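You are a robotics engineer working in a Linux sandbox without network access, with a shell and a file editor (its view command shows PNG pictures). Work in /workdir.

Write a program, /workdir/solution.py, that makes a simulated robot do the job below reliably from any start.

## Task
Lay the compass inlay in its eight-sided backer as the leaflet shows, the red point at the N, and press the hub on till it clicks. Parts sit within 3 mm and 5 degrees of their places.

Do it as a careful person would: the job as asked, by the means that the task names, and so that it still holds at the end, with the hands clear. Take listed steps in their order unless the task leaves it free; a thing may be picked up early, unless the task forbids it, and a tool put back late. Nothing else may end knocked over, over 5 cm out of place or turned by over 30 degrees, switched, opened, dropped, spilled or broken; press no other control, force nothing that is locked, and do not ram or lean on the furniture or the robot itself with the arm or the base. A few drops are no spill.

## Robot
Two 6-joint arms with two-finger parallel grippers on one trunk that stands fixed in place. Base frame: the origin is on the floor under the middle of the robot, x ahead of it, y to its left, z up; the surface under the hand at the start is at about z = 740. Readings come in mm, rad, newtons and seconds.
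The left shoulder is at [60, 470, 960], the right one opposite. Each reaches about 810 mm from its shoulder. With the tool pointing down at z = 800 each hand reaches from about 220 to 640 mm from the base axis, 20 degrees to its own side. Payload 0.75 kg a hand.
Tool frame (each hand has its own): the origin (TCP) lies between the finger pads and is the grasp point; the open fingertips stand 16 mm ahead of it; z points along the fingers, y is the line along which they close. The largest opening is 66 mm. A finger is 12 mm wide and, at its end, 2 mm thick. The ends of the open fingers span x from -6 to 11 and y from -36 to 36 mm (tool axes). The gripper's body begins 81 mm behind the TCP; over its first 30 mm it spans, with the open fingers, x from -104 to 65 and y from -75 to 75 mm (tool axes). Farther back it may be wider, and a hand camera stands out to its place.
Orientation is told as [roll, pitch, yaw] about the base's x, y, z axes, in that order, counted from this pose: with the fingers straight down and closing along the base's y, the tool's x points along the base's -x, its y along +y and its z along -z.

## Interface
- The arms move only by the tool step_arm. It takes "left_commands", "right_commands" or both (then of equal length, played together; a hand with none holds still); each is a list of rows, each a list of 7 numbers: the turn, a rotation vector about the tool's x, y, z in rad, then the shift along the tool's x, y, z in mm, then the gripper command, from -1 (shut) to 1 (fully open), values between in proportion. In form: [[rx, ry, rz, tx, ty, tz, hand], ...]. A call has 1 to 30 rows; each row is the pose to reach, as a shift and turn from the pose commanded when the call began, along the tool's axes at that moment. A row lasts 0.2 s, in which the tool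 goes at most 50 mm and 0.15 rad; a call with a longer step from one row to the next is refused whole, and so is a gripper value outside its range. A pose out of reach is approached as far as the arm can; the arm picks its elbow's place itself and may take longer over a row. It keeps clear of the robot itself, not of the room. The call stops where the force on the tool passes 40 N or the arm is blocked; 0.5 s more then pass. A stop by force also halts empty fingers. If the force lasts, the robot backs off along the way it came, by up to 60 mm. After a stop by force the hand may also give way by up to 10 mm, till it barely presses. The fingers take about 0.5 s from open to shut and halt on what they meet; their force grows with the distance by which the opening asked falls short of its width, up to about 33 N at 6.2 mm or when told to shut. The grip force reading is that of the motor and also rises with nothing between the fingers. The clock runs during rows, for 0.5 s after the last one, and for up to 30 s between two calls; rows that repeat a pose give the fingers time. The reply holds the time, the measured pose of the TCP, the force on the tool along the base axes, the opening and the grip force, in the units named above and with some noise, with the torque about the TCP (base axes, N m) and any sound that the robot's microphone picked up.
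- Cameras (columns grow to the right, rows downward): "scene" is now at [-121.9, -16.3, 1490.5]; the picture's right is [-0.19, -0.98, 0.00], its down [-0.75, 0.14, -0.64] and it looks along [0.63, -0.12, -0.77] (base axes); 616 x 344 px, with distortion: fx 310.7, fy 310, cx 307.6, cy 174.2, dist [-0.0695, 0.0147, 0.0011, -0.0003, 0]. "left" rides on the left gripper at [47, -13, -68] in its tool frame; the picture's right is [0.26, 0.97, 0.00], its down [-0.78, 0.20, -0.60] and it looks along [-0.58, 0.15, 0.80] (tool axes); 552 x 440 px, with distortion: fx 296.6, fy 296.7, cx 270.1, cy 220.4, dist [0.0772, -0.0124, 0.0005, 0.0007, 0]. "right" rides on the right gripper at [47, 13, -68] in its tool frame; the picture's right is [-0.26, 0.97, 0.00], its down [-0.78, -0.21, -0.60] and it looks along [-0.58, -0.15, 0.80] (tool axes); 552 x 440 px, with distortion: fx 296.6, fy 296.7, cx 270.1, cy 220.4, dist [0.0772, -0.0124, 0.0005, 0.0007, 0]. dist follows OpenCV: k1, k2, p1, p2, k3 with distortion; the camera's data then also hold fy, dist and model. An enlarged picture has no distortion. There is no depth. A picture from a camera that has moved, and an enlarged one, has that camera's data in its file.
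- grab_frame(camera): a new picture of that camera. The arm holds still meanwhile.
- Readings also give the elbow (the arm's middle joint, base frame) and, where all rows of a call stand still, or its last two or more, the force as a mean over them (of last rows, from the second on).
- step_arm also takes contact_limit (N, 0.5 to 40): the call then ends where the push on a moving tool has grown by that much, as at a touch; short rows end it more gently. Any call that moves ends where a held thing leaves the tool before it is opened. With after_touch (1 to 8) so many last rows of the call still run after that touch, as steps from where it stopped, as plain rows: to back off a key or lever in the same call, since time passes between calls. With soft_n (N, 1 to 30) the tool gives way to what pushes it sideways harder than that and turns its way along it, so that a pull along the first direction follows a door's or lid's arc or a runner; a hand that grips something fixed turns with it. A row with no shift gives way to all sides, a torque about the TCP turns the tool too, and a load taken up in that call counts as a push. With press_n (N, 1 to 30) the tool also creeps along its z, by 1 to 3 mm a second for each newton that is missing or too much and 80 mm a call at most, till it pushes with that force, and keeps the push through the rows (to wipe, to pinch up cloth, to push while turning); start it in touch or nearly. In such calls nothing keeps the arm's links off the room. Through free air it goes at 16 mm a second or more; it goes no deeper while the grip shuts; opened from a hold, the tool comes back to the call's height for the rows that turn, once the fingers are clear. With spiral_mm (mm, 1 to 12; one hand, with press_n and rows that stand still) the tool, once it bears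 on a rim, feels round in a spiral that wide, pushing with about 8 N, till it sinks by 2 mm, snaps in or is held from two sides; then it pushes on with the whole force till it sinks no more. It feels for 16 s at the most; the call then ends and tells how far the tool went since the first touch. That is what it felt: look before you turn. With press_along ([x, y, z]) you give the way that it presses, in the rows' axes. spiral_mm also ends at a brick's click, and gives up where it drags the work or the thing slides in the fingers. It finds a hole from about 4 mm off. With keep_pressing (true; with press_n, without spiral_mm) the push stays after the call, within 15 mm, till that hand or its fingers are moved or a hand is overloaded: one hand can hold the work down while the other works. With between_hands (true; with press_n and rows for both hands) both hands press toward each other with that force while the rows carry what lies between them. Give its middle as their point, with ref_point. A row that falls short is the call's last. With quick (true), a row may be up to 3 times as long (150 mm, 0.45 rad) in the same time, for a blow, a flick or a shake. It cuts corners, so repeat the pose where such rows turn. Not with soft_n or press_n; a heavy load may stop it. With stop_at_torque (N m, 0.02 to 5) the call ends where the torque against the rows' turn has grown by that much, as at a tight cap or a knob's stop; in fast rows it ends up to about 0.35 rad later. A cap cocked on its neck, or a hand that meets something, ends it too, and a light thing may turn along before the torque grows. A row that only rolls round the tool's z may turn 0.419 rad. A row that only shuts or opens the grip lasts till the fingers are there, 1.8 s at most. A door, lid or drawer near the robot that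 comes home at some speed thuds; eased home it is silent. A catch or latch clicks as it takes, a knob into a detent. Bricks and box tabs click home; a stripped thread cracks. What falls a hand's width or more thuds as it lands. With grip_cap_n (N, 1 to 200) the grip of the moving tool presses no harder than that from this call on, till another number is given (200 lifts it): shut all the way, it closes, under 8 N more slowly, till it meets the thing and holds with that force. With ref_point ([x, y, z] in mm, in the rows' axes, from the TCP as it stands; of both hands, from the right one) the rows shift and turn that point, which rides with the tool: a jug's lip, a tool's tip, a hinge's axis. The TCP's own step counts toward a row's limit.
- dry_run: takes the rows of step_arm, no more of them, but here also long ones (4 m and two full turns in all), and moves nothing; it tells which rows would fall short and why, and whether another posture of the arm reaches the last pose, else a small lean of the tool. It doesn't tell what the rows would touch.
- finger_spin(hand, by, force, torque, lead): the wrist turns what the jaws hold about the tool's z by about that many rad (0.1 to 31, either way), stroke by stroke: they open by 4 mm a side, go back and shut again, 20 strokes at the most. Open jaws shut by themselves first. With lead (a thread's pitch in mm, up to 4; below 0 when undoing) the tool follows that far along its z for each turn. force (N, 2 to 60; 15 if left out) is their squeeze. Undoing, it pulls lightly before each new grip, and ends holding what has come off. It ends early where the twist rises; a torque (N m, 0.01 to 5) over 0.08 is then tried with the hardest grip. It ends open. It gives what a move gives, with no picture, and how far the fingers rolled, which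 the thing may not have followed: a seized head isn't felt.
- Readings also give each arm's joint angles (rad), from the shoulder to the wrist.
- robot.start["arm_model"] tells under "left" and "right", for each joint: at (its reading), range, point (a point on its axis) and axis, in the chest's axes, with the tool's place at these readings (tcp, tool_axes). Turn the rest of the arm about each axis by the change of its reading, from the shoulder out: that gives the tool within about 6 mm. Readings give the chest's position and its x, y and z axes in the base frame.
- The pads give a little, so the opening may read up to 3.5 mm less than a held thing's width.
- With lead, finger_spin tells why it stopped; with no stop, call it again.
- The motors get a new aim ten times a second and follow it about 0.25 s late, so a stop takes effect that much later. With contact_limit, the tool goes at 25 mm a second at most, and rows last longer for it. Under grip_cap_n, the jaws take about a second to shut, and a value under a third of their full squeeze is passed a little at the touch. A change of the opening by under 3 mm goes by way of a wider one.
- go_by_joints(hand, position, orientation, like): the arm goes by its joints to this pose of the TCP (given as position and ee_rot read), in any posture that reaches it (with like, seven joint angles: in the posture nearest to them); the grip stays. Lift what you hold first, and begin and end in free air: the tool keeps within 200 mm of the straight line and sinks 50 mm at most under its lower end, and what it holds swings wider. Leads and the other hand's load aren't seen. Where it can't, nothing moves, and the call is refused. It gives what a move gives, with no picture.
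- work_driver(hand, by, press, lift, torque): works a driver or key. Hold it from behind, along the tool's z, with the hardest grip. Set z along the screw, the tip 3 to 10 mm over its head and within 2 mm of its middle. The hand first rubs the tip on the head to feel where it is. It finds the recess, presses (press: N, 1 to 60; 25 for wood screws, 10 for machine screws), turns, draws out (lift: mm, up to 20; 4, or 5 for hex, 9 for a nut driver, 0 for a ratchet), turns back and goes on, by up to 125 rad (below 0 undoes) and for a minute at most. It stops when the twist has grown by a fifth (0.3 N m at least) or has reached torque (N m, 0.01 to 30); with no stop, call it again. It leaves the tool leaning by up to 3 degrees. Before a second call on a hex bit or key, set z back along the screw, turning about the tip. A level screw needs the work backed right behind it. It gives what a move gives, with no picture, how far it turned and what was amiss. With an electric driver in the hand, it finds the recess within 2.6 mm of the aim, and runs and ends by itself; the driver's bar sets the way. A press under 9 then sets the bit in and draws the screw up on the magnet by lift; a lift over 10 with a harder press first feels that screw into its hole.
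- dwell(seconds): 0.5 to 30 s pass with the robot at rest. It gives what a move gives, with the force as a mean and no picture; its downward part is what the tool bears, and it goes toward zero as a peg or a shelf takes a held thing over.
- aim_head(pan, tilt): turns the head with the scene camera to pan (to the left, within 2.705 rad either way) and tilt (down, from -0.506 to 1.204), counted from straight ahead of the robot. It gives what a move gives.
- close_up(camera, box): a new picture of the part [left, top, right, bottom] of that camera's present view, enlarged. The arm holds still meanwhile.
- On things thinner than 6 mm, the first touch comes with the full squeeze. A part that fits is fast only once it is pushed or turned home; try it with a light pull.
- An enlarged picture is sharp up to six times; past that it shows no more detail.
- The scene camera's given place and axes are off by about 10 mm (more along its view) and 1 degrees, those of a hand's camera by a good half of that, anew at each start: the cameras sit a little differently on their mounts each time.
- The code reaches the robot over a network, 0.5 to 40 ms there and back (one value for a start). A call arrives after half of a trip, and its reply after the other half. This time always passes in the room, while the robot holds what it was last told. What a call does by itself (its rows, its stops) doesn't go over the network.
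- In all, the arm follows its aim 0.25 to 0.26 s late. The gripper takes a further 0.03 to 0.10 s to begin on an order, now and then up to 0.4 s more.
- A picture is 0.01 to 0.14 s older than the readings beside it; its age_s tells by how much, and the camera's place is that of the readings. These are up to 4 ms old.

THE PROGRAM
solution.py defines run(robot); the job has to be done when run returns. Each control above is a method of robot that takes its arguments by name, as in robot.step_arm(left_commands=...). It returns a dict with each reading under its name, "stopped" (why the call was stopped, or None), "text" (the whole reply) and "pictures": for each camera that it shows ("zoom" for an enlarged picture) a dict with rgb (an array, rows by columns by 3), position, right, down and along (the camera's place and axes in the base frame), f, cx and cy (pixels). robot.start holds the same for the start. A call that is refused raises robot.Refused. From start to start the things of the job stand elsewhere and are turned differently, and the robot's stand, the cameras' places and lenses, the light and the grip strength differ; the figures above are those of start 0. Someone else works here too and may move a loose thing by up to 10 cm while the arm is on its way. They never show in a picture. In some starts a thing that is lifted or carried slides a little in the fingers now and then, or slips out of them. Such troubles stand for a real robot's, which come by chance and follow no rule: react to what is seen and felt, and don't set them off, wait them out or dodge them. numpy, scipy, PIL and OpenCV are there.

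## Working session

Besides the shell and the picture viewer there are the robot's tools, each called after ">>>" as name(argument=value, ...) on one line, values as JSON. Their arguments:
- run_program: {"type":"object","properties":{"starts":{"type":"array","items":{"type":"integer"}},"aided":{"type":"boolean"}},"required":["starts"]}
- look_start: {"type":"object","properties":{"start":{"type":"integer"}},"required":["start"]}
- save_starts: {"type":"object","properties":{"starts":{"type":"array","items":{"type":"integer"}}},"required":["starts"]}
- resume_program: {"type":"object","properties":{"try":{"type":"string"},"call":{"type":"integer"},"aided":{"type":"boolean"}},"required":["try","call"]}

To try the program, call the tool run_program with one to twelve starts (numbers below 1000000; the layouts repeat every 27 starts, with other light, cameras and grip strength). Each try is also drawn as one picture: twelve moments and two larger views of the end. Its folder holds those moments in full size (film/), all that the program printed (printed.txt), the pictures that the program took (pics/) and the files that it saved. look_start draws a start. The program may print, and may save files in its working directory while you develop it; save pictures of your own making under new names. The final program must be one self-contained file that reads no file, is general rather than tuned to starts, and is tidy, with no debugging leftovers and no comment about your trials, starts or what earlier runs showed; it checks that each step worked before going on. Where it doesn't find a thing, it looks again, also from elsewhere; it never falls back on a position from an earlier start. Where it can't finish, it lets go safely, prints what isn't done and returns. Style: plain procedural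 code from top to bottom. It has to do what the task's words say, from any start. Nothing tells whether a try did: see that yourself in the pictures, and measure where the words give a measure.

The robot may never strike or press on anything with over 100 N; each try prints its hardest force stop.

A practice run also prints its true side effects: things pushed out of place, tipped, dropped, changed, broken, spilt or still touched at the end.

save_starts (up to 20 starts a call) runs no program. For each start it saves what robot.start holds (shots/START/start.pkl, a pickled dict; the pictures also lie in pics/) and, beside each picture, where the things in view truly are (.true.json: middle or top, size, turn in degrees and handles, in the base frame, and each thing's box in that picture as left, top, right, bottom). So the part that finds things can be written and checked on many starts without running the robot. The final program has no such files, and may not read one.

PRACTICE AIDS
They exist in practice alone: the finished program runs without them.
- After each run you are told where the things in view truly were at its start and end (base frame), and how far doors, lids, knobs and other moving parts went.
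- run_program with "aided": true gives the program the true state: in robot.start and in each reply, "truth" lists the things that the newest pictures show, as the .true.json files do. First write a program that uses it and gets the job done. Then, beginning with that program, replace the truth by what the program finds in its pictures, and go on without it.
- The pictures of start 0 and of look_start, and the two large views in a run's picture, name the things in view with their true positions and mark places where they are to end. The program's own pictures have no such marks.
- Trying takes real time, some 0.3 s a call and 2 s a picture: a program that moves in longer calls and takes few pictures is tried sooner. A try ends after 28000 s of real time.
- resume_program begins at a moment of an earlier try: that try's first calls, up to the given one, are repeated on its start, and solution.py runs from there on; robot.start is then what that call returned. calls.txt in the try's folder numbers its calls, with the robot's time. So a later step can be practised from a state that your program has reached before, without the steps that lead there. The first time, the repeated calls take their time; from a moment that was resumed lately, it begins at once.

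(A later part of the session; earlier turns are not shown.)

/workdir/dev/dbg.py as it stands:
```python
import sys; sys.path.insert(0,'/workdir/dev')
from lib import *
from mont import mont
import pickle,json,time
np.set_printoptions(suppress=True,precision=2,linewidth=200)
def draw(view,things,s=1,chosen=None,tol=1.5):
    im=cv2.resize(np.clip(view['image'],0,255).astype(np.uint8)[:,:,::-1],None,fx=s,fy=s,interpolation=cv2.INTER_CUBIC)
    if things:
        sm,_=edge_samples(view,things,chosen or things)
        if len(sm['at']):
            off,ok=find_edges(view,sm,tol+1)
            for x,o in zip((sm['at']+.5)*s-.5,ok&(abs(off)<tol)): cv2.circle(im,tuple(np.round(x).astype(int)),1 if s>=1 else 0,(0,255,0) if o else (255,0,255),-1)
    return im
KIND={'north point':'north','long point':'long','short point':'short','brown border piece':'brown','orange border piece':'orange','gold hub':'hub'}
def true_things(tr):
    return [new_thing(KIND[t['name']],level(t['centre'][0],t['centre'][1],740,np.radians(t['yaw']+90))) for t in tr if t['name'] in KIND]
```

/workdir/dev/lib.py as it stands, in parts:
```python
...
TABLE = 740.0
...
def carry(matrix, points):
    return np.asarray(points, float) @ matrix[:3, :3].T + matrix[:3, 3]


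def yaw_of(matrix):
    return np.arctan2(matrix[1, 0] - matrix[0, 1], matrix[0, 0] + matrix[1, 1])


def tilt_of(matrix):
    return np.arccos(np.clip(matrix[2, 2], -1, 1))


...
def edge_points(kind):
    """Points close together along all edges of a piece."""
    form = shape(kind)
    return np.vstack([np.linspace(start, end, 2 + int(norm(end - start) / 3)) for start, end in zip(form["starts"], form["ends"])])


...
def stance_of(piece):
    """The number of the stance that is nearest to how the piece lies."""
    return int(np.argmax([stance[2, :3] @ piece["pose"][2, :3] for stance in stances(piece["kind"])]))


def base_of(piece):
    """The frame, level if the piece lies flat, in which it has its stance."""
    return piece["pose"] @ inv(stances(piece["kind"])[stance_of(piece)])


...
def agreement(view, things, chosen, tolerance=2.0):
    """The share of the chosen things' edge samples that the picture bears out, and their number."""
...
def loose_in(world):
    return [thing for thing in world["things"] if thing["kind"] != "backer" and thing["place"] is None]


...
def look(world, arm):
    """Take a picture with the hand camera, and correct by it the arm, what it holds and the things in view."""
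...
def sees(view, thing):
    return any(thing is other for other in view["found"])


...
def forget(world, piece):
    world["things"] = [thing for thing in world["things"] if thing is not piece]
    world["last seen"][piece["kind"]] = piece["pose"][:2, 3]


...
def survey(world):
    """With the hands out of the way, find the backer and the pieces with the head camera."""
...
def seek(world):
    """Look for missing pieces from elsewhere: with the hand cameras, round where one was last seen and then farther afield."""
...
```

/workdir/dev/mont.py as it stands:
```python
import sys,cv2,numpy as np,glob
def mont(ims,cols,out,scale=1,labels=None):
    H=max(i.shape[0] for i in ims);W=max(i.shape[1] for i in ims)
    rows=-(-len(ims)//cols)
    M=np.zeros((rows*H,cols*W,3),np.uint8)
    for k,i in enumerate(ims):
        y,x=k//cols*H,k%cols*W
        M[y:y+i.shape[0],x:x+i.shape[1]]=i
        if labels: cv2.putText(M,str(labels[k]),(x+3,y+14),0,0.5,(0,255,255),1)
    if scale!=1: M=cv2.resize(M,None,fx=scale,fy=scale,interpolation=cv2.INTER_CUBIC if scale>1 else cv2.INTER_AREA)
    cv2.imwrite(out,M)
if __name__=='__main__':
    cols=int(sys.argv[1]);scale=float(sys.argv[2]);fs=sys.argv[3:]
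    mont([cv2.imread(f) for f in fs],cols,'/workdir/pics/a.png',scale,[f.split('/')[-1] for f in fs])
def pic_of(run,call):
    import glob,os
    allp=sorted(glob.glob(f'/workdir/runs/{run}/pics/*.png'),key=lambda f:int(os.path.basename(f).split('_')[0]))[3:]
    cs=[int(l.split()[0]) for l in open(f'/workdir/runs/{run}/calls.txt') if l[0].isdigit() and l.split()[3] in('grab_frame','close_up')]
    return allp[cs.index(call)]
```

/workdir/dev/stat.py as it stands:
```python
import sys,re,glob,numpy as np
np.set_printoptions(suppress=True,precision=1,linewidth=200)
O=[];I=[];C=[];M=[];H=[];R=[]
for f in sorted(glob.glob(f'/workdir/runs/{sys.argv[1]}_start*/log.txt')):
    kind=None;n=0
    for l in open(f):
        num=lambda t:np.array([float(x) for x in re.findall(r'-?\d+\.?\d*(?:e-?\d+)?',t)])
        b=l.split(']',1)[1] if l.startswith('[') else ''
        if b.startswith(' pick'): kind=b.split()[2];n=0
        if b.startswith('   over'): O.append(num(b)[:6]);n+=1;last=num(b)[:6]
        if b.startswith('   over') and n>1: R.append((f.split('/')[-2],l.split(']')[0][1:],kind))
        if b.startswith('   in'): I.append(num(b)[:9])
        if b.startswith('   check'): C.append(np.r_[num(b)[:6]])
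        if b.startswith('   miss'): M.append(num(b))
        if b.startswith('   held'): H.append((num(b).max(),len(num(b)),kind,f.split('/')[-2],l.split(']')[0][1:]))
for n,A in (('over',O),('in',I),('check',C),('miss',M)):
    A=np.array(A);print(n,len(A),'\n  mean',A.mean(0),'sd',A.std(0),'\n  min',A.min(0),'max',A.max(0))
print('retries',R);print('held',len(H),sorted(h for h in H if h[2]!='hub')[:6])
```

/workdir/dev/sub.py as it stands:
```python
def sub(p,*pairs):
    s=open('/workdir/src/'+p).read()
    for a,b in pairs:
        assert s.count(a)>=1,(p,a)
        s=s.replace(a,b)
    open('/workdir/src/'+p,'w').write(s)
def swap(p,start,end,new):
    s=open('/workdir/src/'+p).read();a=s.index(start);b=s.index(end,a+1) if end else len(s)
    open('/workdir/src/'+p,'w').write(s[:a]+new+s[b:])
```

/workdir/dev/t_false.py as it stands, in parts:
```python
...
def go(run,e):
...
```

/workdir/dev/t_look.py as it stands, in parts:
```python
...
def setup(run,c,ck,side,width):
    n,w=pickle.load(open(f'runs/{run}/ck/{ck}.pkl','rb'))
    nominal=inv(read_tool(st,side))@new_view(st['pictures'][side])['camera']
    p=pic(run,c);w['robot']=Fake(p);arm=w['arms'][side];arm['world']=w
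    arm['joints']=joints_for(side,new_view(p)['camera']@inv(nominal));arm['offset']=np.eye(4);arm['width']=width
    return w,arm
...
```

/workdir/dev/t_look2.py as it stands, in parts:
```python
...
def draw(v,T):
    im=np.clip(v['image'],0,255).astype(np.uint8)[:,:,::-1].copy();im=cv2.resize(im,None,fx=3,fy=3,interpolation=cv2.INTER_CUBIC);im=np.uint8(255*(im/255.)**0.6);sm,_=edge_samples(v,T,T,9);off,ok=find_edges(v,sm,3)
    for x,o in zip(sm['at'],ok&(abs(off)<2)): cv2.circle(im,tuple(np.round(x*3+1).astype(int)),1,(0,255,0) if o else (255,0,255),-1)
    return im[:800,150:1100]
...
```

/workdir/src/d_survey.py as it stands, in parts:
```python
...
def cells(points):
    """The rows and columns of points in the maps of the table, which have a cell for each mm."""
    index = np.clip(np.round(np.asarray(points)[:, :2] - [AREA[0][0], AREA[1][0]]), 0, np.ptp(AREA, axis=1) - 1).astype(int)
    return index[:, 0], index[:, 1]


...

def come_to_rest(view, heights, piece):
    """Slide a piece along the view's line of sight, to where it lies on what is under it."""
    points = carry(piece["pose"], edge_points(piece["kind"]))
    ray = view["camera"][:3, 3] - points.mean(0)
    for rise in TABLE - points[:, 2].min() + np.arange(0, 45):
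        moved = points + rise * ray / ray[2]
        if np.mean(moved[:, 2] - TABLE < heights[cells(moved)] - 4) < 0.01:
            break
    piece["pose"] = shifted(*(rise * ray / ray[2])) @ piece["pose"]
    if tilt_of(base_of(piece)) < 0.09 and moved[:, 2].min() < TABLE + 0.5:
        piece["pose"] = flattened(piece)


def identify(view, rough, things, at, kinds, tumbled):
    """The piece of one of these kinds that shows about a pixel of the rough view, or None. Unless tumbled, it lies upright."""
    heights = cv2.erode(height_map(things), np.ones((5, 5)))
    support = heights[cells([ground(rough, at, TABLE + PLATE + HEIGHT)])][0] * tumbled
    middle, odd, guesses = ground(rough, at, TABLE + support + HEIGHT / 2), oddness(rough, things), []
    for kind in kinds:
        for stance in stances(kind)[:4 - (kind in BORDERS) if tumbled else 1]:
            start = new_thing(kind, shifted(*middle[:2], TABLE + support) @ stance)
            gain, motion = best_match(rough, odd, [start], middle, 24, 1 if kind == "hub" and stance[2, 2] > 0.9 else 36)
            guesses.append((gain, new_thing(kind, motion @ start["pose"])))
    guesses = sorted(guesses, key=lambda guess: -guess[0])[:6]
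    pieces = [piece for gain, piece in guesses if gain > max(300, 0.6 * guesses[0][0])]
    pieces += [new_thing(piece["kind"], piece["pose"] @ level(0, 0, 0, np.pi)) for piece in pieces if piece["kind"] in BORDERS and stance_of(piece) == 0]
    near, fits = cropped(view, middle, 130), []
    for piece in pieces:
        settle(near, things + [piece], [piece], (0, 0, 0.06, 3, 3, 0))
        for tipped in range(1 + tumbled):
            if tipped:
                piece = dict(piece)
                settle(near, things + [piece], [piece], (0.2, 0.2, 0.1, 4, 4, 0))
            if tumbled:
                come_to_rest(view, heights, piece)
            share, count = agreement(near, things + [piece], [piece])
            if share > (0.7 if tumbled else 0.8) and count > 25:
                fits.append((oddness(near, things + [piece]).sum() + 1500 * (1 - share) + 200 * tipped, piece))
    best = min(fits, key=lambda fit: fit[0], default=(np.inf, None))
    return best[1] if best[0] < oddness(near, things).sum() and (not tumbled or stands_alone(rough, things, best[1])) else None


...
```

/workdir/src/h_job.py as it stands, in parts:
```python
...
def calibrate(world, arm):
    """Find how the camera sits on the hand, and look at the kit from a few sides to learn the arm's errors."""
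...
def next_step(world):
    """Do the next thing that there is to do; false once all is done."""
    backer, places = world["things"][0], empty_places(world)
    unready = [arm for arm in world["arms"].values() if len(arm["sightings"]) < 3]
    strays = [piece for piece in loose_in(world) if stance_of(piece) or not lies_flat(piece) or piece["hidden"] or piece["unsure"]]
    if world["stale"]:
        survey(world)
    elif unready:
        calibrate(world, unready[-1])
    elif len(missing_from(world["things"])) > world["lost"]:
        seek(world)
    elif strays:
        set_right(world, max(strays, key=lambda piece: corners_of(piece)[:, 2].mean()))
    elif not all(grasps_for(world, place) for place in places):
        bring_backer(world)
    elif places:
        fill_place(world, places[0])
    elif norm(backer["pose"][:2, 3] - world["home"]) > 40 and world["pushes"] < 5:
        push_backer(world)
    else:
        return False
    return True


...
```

```bash
cd /workdir && sed -n 50,120p dev/tail.py; cat > dev/t_stray.py <<'E'
from t_false import *
import t_look
from dbg import draw
from mont import mont
w=go('047_start84',495)
p=[t for t in loose_in(w) if t['kind']=='brown'][0]
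print(p['pose'],stance_of(p),np.degrees(tilt_of(base_of(p))),np.degrees(yaw_of(p['pose'])),p['doubt'])
print(w['things'][0]['pose'])
E
cd /workdir && python3 dev/t_stray.py; grep -n "brown\|backer" runs/047_start84/printed.txt | tail
```

```text
_wrap('draw_backer',lambda w,g:say('slide',g),lambda r,w,g:say('  slid',_p(w['things'][0]['pose'])))
def note(tag,*a):
    if tag in('over','in'):
        arm,world,place=a;say('  '+tag,_d(inv(seat_of(world,place))@tool_of(arm)@arm['grip']),'F',_last[0]['left_wrist_force'])
    elif tag=='top':
        os.makedirs('top',exist_ok=True);zoom,view,piece=a[:3];pickle.dump(([dict(v,image=np.float16(v['image'])) for v in(zoom,view)],piece),open('top/%04d.pkl'%_n[0],'wb'));say('  top',piece['kind'],stance_of(piece),_p(base_of(piece)),(inv(base_of(piece))@view['camera'])[:3,3],*[np.round(x,2) for x in a[3:]])
    elif tag=='force': say('  F',_last[0]['left_wrist_force'],_last[0]['right_wrist_force'])
    elif tag.startswith('TROUBLE'): say('!!',tag)
    else: say('  '+tag,*[np.round(np.array(x,float),2) for x in a])
def _strip(world): return {**world,'robot':None,'arms':{k:{**a,'robot':None,'world':None} for k,a in world['arms'].items()}}
def checkpoint(world,name):
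    say('== checkpoint',name,'%.0fs'%(time.time()-_t0));os.makedirs('ck',exist_ok=True);pickle.dump((_n[0],_strip(world)),open('ck/%s.pkl'%name,'wb'))
def restore(robot,path):
    _n[0],world=pickle.load(open(path,'rb'));world['robot']=robot
    for a in world['arms'].values(): a['robot']=robot;a['world']=world
    return world

_wrap('seek',None,lambda r,w:say('seek',missing_from(w['things'])))
_wrap('lay',None,lambda r,w,p:checkpoint(w,str(p+1)))
_run=run
def run(robot):
    try: _run(Proxy(robot))
    except Exception: say(traceback.format_exc());print(traceback.format_exc()[-300:])
    say('END %.0fs'%(time.time()-_t0))
047_start84 495
    missing []
[[  0.31   0.95   0.   395.6 ]
 [ -0.95   0.31   0.    42.11]
 [  0.    -0.     1.   740.  ]
 [  0.     0.     0.     1.  ]] 0 8.537736462515939e-07 -72.23404958839167 1.0
[[  1.     0.02   0.   385.78]
 [ -0.02   1.     0.   186.31]
 [ -0.    -0.     1.   740.  ]
 [  0.     0.     0.     1.  ]]
4:Trouble: the brown piece isn't where it was
5:Trouble: the brown piece isn't where it was
6:Trouble: the brown piece isn't where it was
7:Trouble: the brown piece isn't where it was
8:Trouble: the brown piece isn't where it was
9:Trouble: the brown piece isn't where it was
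10:Trouble: the brown piece isn't where it was
11:Trouble: the brown piece isn't where it was
12:Trouble: the brown piece isn't where it was
13:Not done: brown, orange, orange, orange, orange, hub
```

```bash
cd /workdir && cat > /tmp/e.py <<'E'
import sys;sys.path.insert(0,'dev')
from sub import *
sub('d_survey.py',
('''            share, count = agreement(near, things + [piece], [piece])
            if share > (0.7 if tumbled else 0.8) and count > 25:''',
'''            share, count = agreement(near, things + [piece], [piece])
            if share > (0.7 if tumbled else 0.8) and count > 25 and not runs_into(heights, carry(piece["pose"], edge_points(piece["kind"]))):'''),
('''def come_to_rest(view, heights, piece):''',
'''def runs_into(heights, points):
    """Whether some of these points lie well inside of what is on the table."""
    return np.mean(points[:, 2] - TABLE < heights[cells(points)] - 4) > 0.01


def come_to_rest(view, heights, piece):'''),
('''        if np.mean(moved[:, 2] - TABLE < heights[cells(moved)] - 4) < 0.01:''','''        if not runs_into(heights, moved):'''))
sub('h_job.py',
('''    if world["stale"]:
        survey(world)
    elif unready:
        calibrate(world, unready[-1])
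''','''    misjudged = [piece for piece in loose_in(world) if piece["misses"] > 2]
    if world["stale"]:
        survey(world)
    elif unready:
        calibrate(world, unready[-1])
    elif misjudged:
        forget(world, misjudged[0])
        seek(world)
'''))
E
python3 /tmp/e.py && sh dev/mk.sh main0 && cat >> dev/t_stray.py <<'E'
w2,arm=t_look.setup('047_start84',498,11,'left',54.)
w2['things']=w['things']
v=lib.look(w2,arm);print(sees(v,p),p['pose'],agreement(v,w2['things'],[p]))
cv2.imwrite('pics/a.png',draw(v,w2['things']))
E
python3 dev/t_stray.py
```

```text
047_start84 495
    brown 0 [380.  38. 762.] share 0.99 ring 1.00 in 0.2 before 10.0 ratio 0.02
    missing []
[[  0.3    0.95   0.   380.28]
 [ -0.93   0.29   0.2   37.54]
 [  0.19  -0.06   0.98 761.97]
 [  0.     0.     0.     1.  ]] 0 11.439220649672642 -72.50286536168987 6.0
[[  1.     0.02   0.   385.78]
 [ -0.02   1.     0.   186.31]
 [ -0.    -0.     1.   740.  ]
 [  0.     0.     0.     1.  ]]
True [[  0.3    0.95   0.   381.86]
 [ -0.93   0.29   0.21  37.22]
 [  0.2   -0.06   0.98 755.7 ]
 [  0.     0.     0.     1.  ]] (np.float64(0.7906976744186046), 387)
```

View /workdir/pics/a.png

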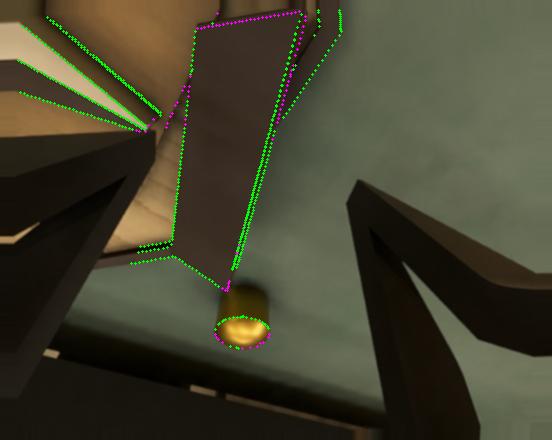

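```bash
cd /workdir && python3 - <<'E'
import glob,re,collections
picks=collections.Counter();slips=collections.Counter();hub=[]
for f in sorted(glob.glob('runs/0[2-4]*/log.txt')):
    L=open(f).read().split('\n')
    if any('DROP' in l for l in L): continue
    kind=None
    for i,l in enumerate(L):
        m=re.match(r'\[\d+\] pick (\w) (\w+)',l)
        if m: kind=m.group(2);picks[kind]+=1
        if 'TROUBLE' in l and 'left the tool' in l:
            slips[kind]+=1
            if kind=='hub': hub.append((f,i,[x[:150] for x in L[i+1:i+4]]))
print(picks,slips)
for h in hub: print(h)
E
python3 dev/stat.py 047 | tail -15
```

```text
Counter({'brown': 599, 'orange': 583, 'short': 501, 'long': 473, 'north': 153, 'hub': 152}) Counter({'long': 26, 'brown': 18, 'orange': 15, 'north': 2, 'hub': 1})
('runs/038_start67/log.txt', 71, ['[140] survey 18 backer [431  72   0  -5] missing [] strays [] 402s', '[140] slide [386. 184.]', '[140]   route 8.0 20.0 [ 33.4 264.  271.2  88.8 442.3 408.1 529.3   0. ]'])
over 173 
  mean [-0.   3.6 -0.  -1.7  0.  12.1] sd [0.2 6.1 0.1 5.5 1.1 2.7] 
  min [-1.  -6.9 -0.3 -9.2 -6.1  5.6] max [ 0.8  9.5  0.4 10.   3.9 25.5]
in 182 
  mean [-0.1 -0.  -0.   0.4 -0.2  0.4 -2.4  2.   9.1] sd [0.5 0.3 0.2 2.4 1.8 4.1 3.9 3.5 6.8] 
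  min [ -2.8  -1.7  -0.4  -2.4 -12.4  -2.4 -12.4  -4.1  -0.4] max [ 0.6  0.6  0.6 13.8  2.6 24.2  4.4 10.2 32.9]
check 164 
  mean [ -0.3  -0.9   0.    0.    1.  312.1] sd [ 0.4  0.6  0.3  0.7  0.1 58.9] 
  min [ -1.3  -2.6  -1.4  -2.    0.7 118. ] max [  0.7   0.4   0.8   1.7   1.  419. ]
miss 483 
  mean [ 0.6 -0.1  0.4] sd [0.9 0.7 1.1] 
  min [-2.7 -3.1 -8.5] max [3.4 1.8 4.1]
retries [('047_start82', '273', 'short'), ('047_start85', '286', 'short'), ('047_start88', '427', 'orange'), ('047_start88', '432', 'orange'), ('047_start88', '437', 'orange'), ('047_start88', '442', 'orange'), ('047_start88', '447', 'orange'), ('047_start91', '478', 'orange')]
held 329 [(np.float64(0.3), 12, 'orange', '047_start82', '502'), (np.float64(0.7), 12, 'brown', '047_start84', '318'), (np.float64(0.7), 12, 'long', '047_start92', '186'), (np.float64(0.7), 12, 'orange', '047_start88', '422'), (np.float64(0.7), 12, 'orange', '047_start89', '496'), (np.float64(0.8), 12, 'brown', '047_start83', '394')]
```

```bash
cd /workdir && cat src/c_arm.py; grep -h "DROP\|TROUBLE\|survey\|seek\|GIVE" runs/046_start71/log.txt | cut -c1-170 | head -50
```

```text
# ---------------------------------------------------------------- the arms
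def link_frames(side, joints, errors=np.zeros((7, 6))):
    """The frame of each link, last the tool's. errors: how each link truly sits on the one before."""
    roll, pitch = np.array([0, 0, -SIDES[side]]), np.array([0, 1, 0])
    links = ((0, 0, 0), UPPER_ARM, (0, 0, 0), (0, 0, FOREARM), (0, 0, 0), (0, 0, HAND))
    frames = [shifted(*SHOULDER * (1, SIDES[side], 1)) @ untwist(errors[0])]
    for axis, angle, link, error in zip((roll, pitch, pitch, roll, pitch, roll), joints, links, errors[1:]):
        frames.append(frames[-1] @ pose(axis * angle) @ shifted(*link) @ untwist(error))
    return frames


def tool_at(side, joints):
    """The tool's pose as the robot reads it at these joint angles."""
    return link_frames(side, joints)[-1]


def joints_for(side, tool):
    """The joint angles for such a pose, with the elbow up; the arm is straight where the pose is too far."""
    sign, upper = SIDES[side], norm(UPPER_ARM)
    wrist = tool[:3, 3] - HAND * tool[:3, 2] - SHOULDER * (1, sign, 1)
    bearing, out, distance = np.arctan2(wrist[1], wrist[0]), np.hypot(*wrist[:2]), norm(wrist)
    rise = np.arctan2(out, wrist[2]) - np.arccos(min(1, (upper ** 2 + distance ** 2 - FOREARM ** 2) / (2 * upper * distance)))
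    fall = np.arctan2(out - upper * np.sin(rise), wrist[2] - upper * np.cos(rise))
    lift = rise - np.arctan2(UPPER_ARM[0], UPPER_ARM[2])
    rest = (pose((0, 0, bearing)) @ pose((0, fall, 0)))[:3, :3].T @ tool[:3, :3]
    return np.array([-sign * bearing, lift, fall - lift, -sign * np.arctan2(rest[1, 2], rest[0, 2]),
                     np.arccos(np.clip(rest[2, 2], -1, 1)), -sign * np.arctan2(rest[2, 1], -rest[2, 0])])


def margin_of(joints):
    """How far the joints are inside their ranges."""
    return min((joints - JOINT_RANGE[:, 0]).min(), (JOINT_RANGE[:, 1] - joints).min())


def read_tool(reply, side):
    return pose(Rotation.from_euler("xyz", reply[side + "_ee_rot"]).as_rotvec(), reply[side + "_position"]) @ DOWN


def take_readings(arm, reply):
    arm["joints"] = joints_for(arm["side"], read_tool(reply, arm["side"]))
    arm["width"], arm["heard"] = reply[arm["side"] + "_width"], arm["heard"] + reply["text"].lower()


def tool_of(arm, joints=None):
    """Where the tool truly is in the map, now or at these joint angles."""
    return arm["offset"] @ link_frames(arm["side"], arm["joints"] if joints is None else joints, arm["errors"])[-1]


def joints_to(arm, target):
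    """The joint angles at which the tool truly has this pose."""
    joints = joints_for(arm["side"], target)
    for _ in range(4):
        joints = joints_for(arm["side"], tool_at(arm["side"], joints) @ inv(tool_of(arm, joints)) @ target)
    return joints


def reaches(arm, *targets, margin=0.0):
    return all(margin_of(joints_to(arm, target)) > margin for target in targets)


def error_slopes(arm, joints):
    """The modelled tool's pose, and how each of the links' errors turns and shifts it."""
    frames, blocks = link_frames(arm["side"], joints, arm["errors"]), []
    for frame in frames:
        axes = frame[:3, :3]
        blocks.append(np.block([[axes, np.zeros((3, 3))], [np.cross(axes.T, frames[-1][:3, 3] - frame[:3, 3]).T, axes]]))
    return frames[-1], np.hstack(blocks)


def learn_errors(arm):
    """Fit the links' errors to all that the hand camera has told of the tool's pose."""
    prior = 1 / LINK_ERRORS.ravel() ** 2
    for _ in range(2):
        weights, pull = np.diag(prior), -prior * arm["errors"].ravel()
        for joints, expected, information, evidence in arm["sightings"]:
            tool, slopes = error_slopes(arm, joints)
            apart = np.r_[twist(tool @ inv(expected))[:3], (tool - expected)[:3, 3]]
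            weights, pull = weights + slopes.T @ information @ slopes, pull + slopes.T @ (evidence - information @ apart)
        arm["covariance"] = inv(weights)
        arm["errors"] = arm["errors"] + (arm["covariance"] @ pull).reshape(7, 6)


def sag_and_friction(joints):
    """By how much each joint sinks from its command, and by how much it trails it."""
    upper, fore, hand = np.sin(np.cumsum(joints[[1, 2, 4]]) + (np.arctan2(UPPER_ARM[0], UPPER_ARM[2]), 0, 0))
    lever = (norm(UPPER_ARM) * upper + FOREARM * fore) / 500
    return np.array([0, 25.4 * lever - 5.2, 9 * fore, 0, 10 * hand - 0.7, 0]) / 1000, np.array([2, 6.2 + 8.5 * lever, 7, 3, 3.3, 3.5]) / 1000


def send(arm, aims, **options):
    """Command these joint angles, one row each."""
    for first in range(0, len(aims), 30):
        part, back = aims[first:first + 30], inv(tool_at(arm["side"], arm["aim"]))
        rows = [[*twist(back @ tool_at(arm["side"], aim)), min(arm["opening"] / 33 - 1, 1)] for aim in part]
        reply = arm["robot"].step_arm(**{arm["side"] + "_commands": np.array(rows).tolist()}, **options)
        take_readings(arm, reply)
        arm["aim"] = part[-1]
        if reply["stopped"]:
            arm["aim"] = arm["joints"]
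            raise RuntimeError(reply["stopped"])


def follow(arm, path, **options):
    """Take the arm through these joint angles, leading each joint by its sag and its friction."""
    aims, behind, slack = [arm["aim"]], arm["joints"], 0.002
    for joints in path:
        behind = np.clip(behind, joints - slack, joints + slack)
        sag, friction = sag_and_friction(joints)
        aim = joints - sag + friction * (joints - behind) / slack
        step = twist(inv(tool_at(arm["side"], aims[-1])) @ tool_at(arm["side"], aim))
        aims += list(np.linspace(aims[-1], aim, 2 + int(max(norm(step[:3]) / 0.135, norm(step[3:]) / 45)))[1:])
    send(arm, aims[1:], **options)


def straight_path(arm, targets, pace):
    """The joint angles along straight lines through these poses, about so far apart."""
    path, start = [], tool_of(arm)
    for target in targets:
        step = twist(inv(start) @ target)
        rows = 1 + int(max(norm(step[:3]) * 250, norm(step[3:])) / pace)
        path += [joints_to(arm, start @ untwist(step * (row + 1) / rows)) for row in range(rows)]
        start = target
    return path


def glide(arm, *targets, pace=8.0):
    path = straight_path(arm, targets, pace)
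    if min(map(margin_of, path)) < -0.09:
        raise RuntimeError(f"a move is out of the {arm['side']} arm's reach")
    follow(arm, path)


def lowest_point(arm, tool):
    """The height of the lowest part of the hand and of what it holds."""
    points = hand_points(arm["width"])
    if arm["held"]:
        points = np.vstack([points, carry(arm["grip"], shape_of(arm["held"])["starts"])])
    return carry(tool, points)[:, 2].min()


def lifted(arm, tool, height):
    """This pose, raised till the hand and what it holds are at least so high over the table."""
    return shifted(0, 0, max(0, TABLE + height - lowest_point(arm, tool))) @ tool


def lift_clear(arm, height=CLEAR):
    """Lift the hand and its load to this height over the table, as straight as the joints allow."""
    if lowest_point(arm, tool_of(arm)) < TABLE + height - 6:
        follow(arm, straight_path(arm, [lifted(arm, tool_of(arm), height)], 8))


def swing(arm, start, goal):
    """The tool's poses on a way by the joints, with its height changing evenly."""
    ends = tool_of(arm, start), tool_of(arm, goal)
    rows = 3 + int(max(norm((goal - start) * (17, 14, 12, 8, 8, 8)), norm((ends[1] - ends[0])[:3, 3]) / 30) * 1.25)
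    shares, heights = np.linspace(0, 1, rows + 1)[1:], [lowest_point(arm, end) for end in ends]
    shares = 0.6 * shares + 0.4 * shares ** 2 * (3 - 2 * shares)
    tools = [tool_of(arm, start + (goal - start) * share) for share in shares]
    return [shifted(0, 0, np.interp(share, (0, 1), heights) - lowest_point(arm, tool)) @ tool for share, tool in zip(shares, tools)]


def clear_route(arm, over):
    """A way to this pose that keeps off tall things: the direct one, else the best by a point further in or higher up."""
    start, goal, routes = arm["joints"], joints_to(arm, over), []
    enough = min(20, *(hand_room(arm["world"], end) - 2 for end in (tool_of(arm), over)))
    detours = [[]]
    for (x, y, z), spin in itertools.product(((380, 340, 0), (300, 420, 0), (480, 280, 0), (420, 360, 200)), (start[5], goal[5])):
        point = lifted(arm, level(x, y * SIDES[arm["side"]], TABLE, 0) @ DOWN, CLEAR + 10 + z)
        detours.append([np.r_[joints_to(arm, point)[:5], spin]])
    for detour in detours:
        stops = [start, *detour, goal]
        route = [tool for leg in zip(stops, stops[1:]) for tool in swing(arm, *leg)]
        routes.append((sum(max(0, enough - hand_room(arm["world"], tool)) for tool in route), route))
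        if routes[-1][0] == 0:
            break
    note("route", len(routes), enough, [r[0] for r in routes]) if len(routes) > 1 or enough < 10 else None
    return min(routes, key=lambda pair: pair[0])[1]


def travel(arm, target):
    """Rise clear of everything on the table, swing over and sink to the target."""
    lift_clear(arm)
    arm["offset"] = np.eye(4)
    over = lifted(arm, target, CLEAR)
    sinking = np.linspace(over, target, 2 + int((over - target)[2, 3] / 10))[1:]
    follow(arm, [joints_to(arm, tool) for tool in [*clear_route(arm, over), *sinking]])


def set_fingers(arm, opening, force=FIRM):
    arm["opening"] = opening
    send(arm, [arm["aim"]] * (3 if force == FIRM else 8), grip_cap_n=force)


def go_to(arm, tool):
    """Command a pose as the robot reads it, whatever was commanded before."""
    arm["aim"], angles = joints_for(arm["side"], tool), Rotation.from_matrix((tool @ DOWN)[:3, :3]).as_euler("xyz")
    take_readings(arm, arm["robot"].go_by_joints(hand=arm["side"], position=tool[:3, 3].tolist(), orientation=angles.tolist(),
                                                 like=np.insert(arm["aim"], 2, 0).tolist()))


def park(arm):
    """Take the hand out of the head camera's view."""
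    if lowest_point(arm, tool_of(arm)) < TABLE + 200:
        travel(arm, level(330, 330 * SIDES[arm["side"]], TABLE + 260, 0) @ DOWN)
    go_to(arm, shifted(*PARKED * (1, SIDES[arm["side"]], 1)) @ DOWN)
    arm["parked"] = True


[12] survey 18 backer [570 -10   0  -1] missing [] strays [] 25s
[44] DROP hub [309 132  92 179]
[60] survey 18 backer [570 -10   0  -1] missing [] strays [('hub', 2, array([ 408,  177,    3, -173]), 9)] 120s
[63] !! TROUBLE RuntimeError("the hub piece isn't where it was")
[76] survey 18 backer [570 -10   0  -1] missing [] strays [('hub', 2, array([ 403,  176,    9, -174]), 7)] 141s
[79] !! TROUBLE RuntimeError("the hub piece isn't where it was")
[92] survey 18 backer [570 -10   0  -1] missing [] strays [('hub', 2, array([ 401,  174,   12, -171]), 10)] 162s
[97] !! TROUBLE RuntimeError('the fingers missed the hub piece')
[111] survey 18 backer [570 -10   0  -1] missing [] strays [('hub', 2, array([ 403,  164,   14, -172]), 14)] 186s
[114] !! TROUBLE RuntimeError("the hub piece isn't where it was")
[127] survey 18 backer [570 -10   0  -1] missing [] strays [('hub', 3, array([415, 176,   0,  29]), 15)] 213s
[130] !! TROUBLE RuntimeError("the hub piece isn't where it was")
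[142] survey 18 backer [570 -10   0  -1] missing [] strays [('hub', 3, array([422, 177,  -7,  25]), 17)] 234s
[145] !! TROUBLE RuntimeError("the hub piece isn't where it was")
[157] survey 18 backer [570 -10   0  -1] missing [] strays [('hub', 3, array([423, 176,  -9,  26]), 17)] 253s
[160] !! TROUBLE RuntimeError("the hub piece isn't where it was")
[163] GIVE UP
```

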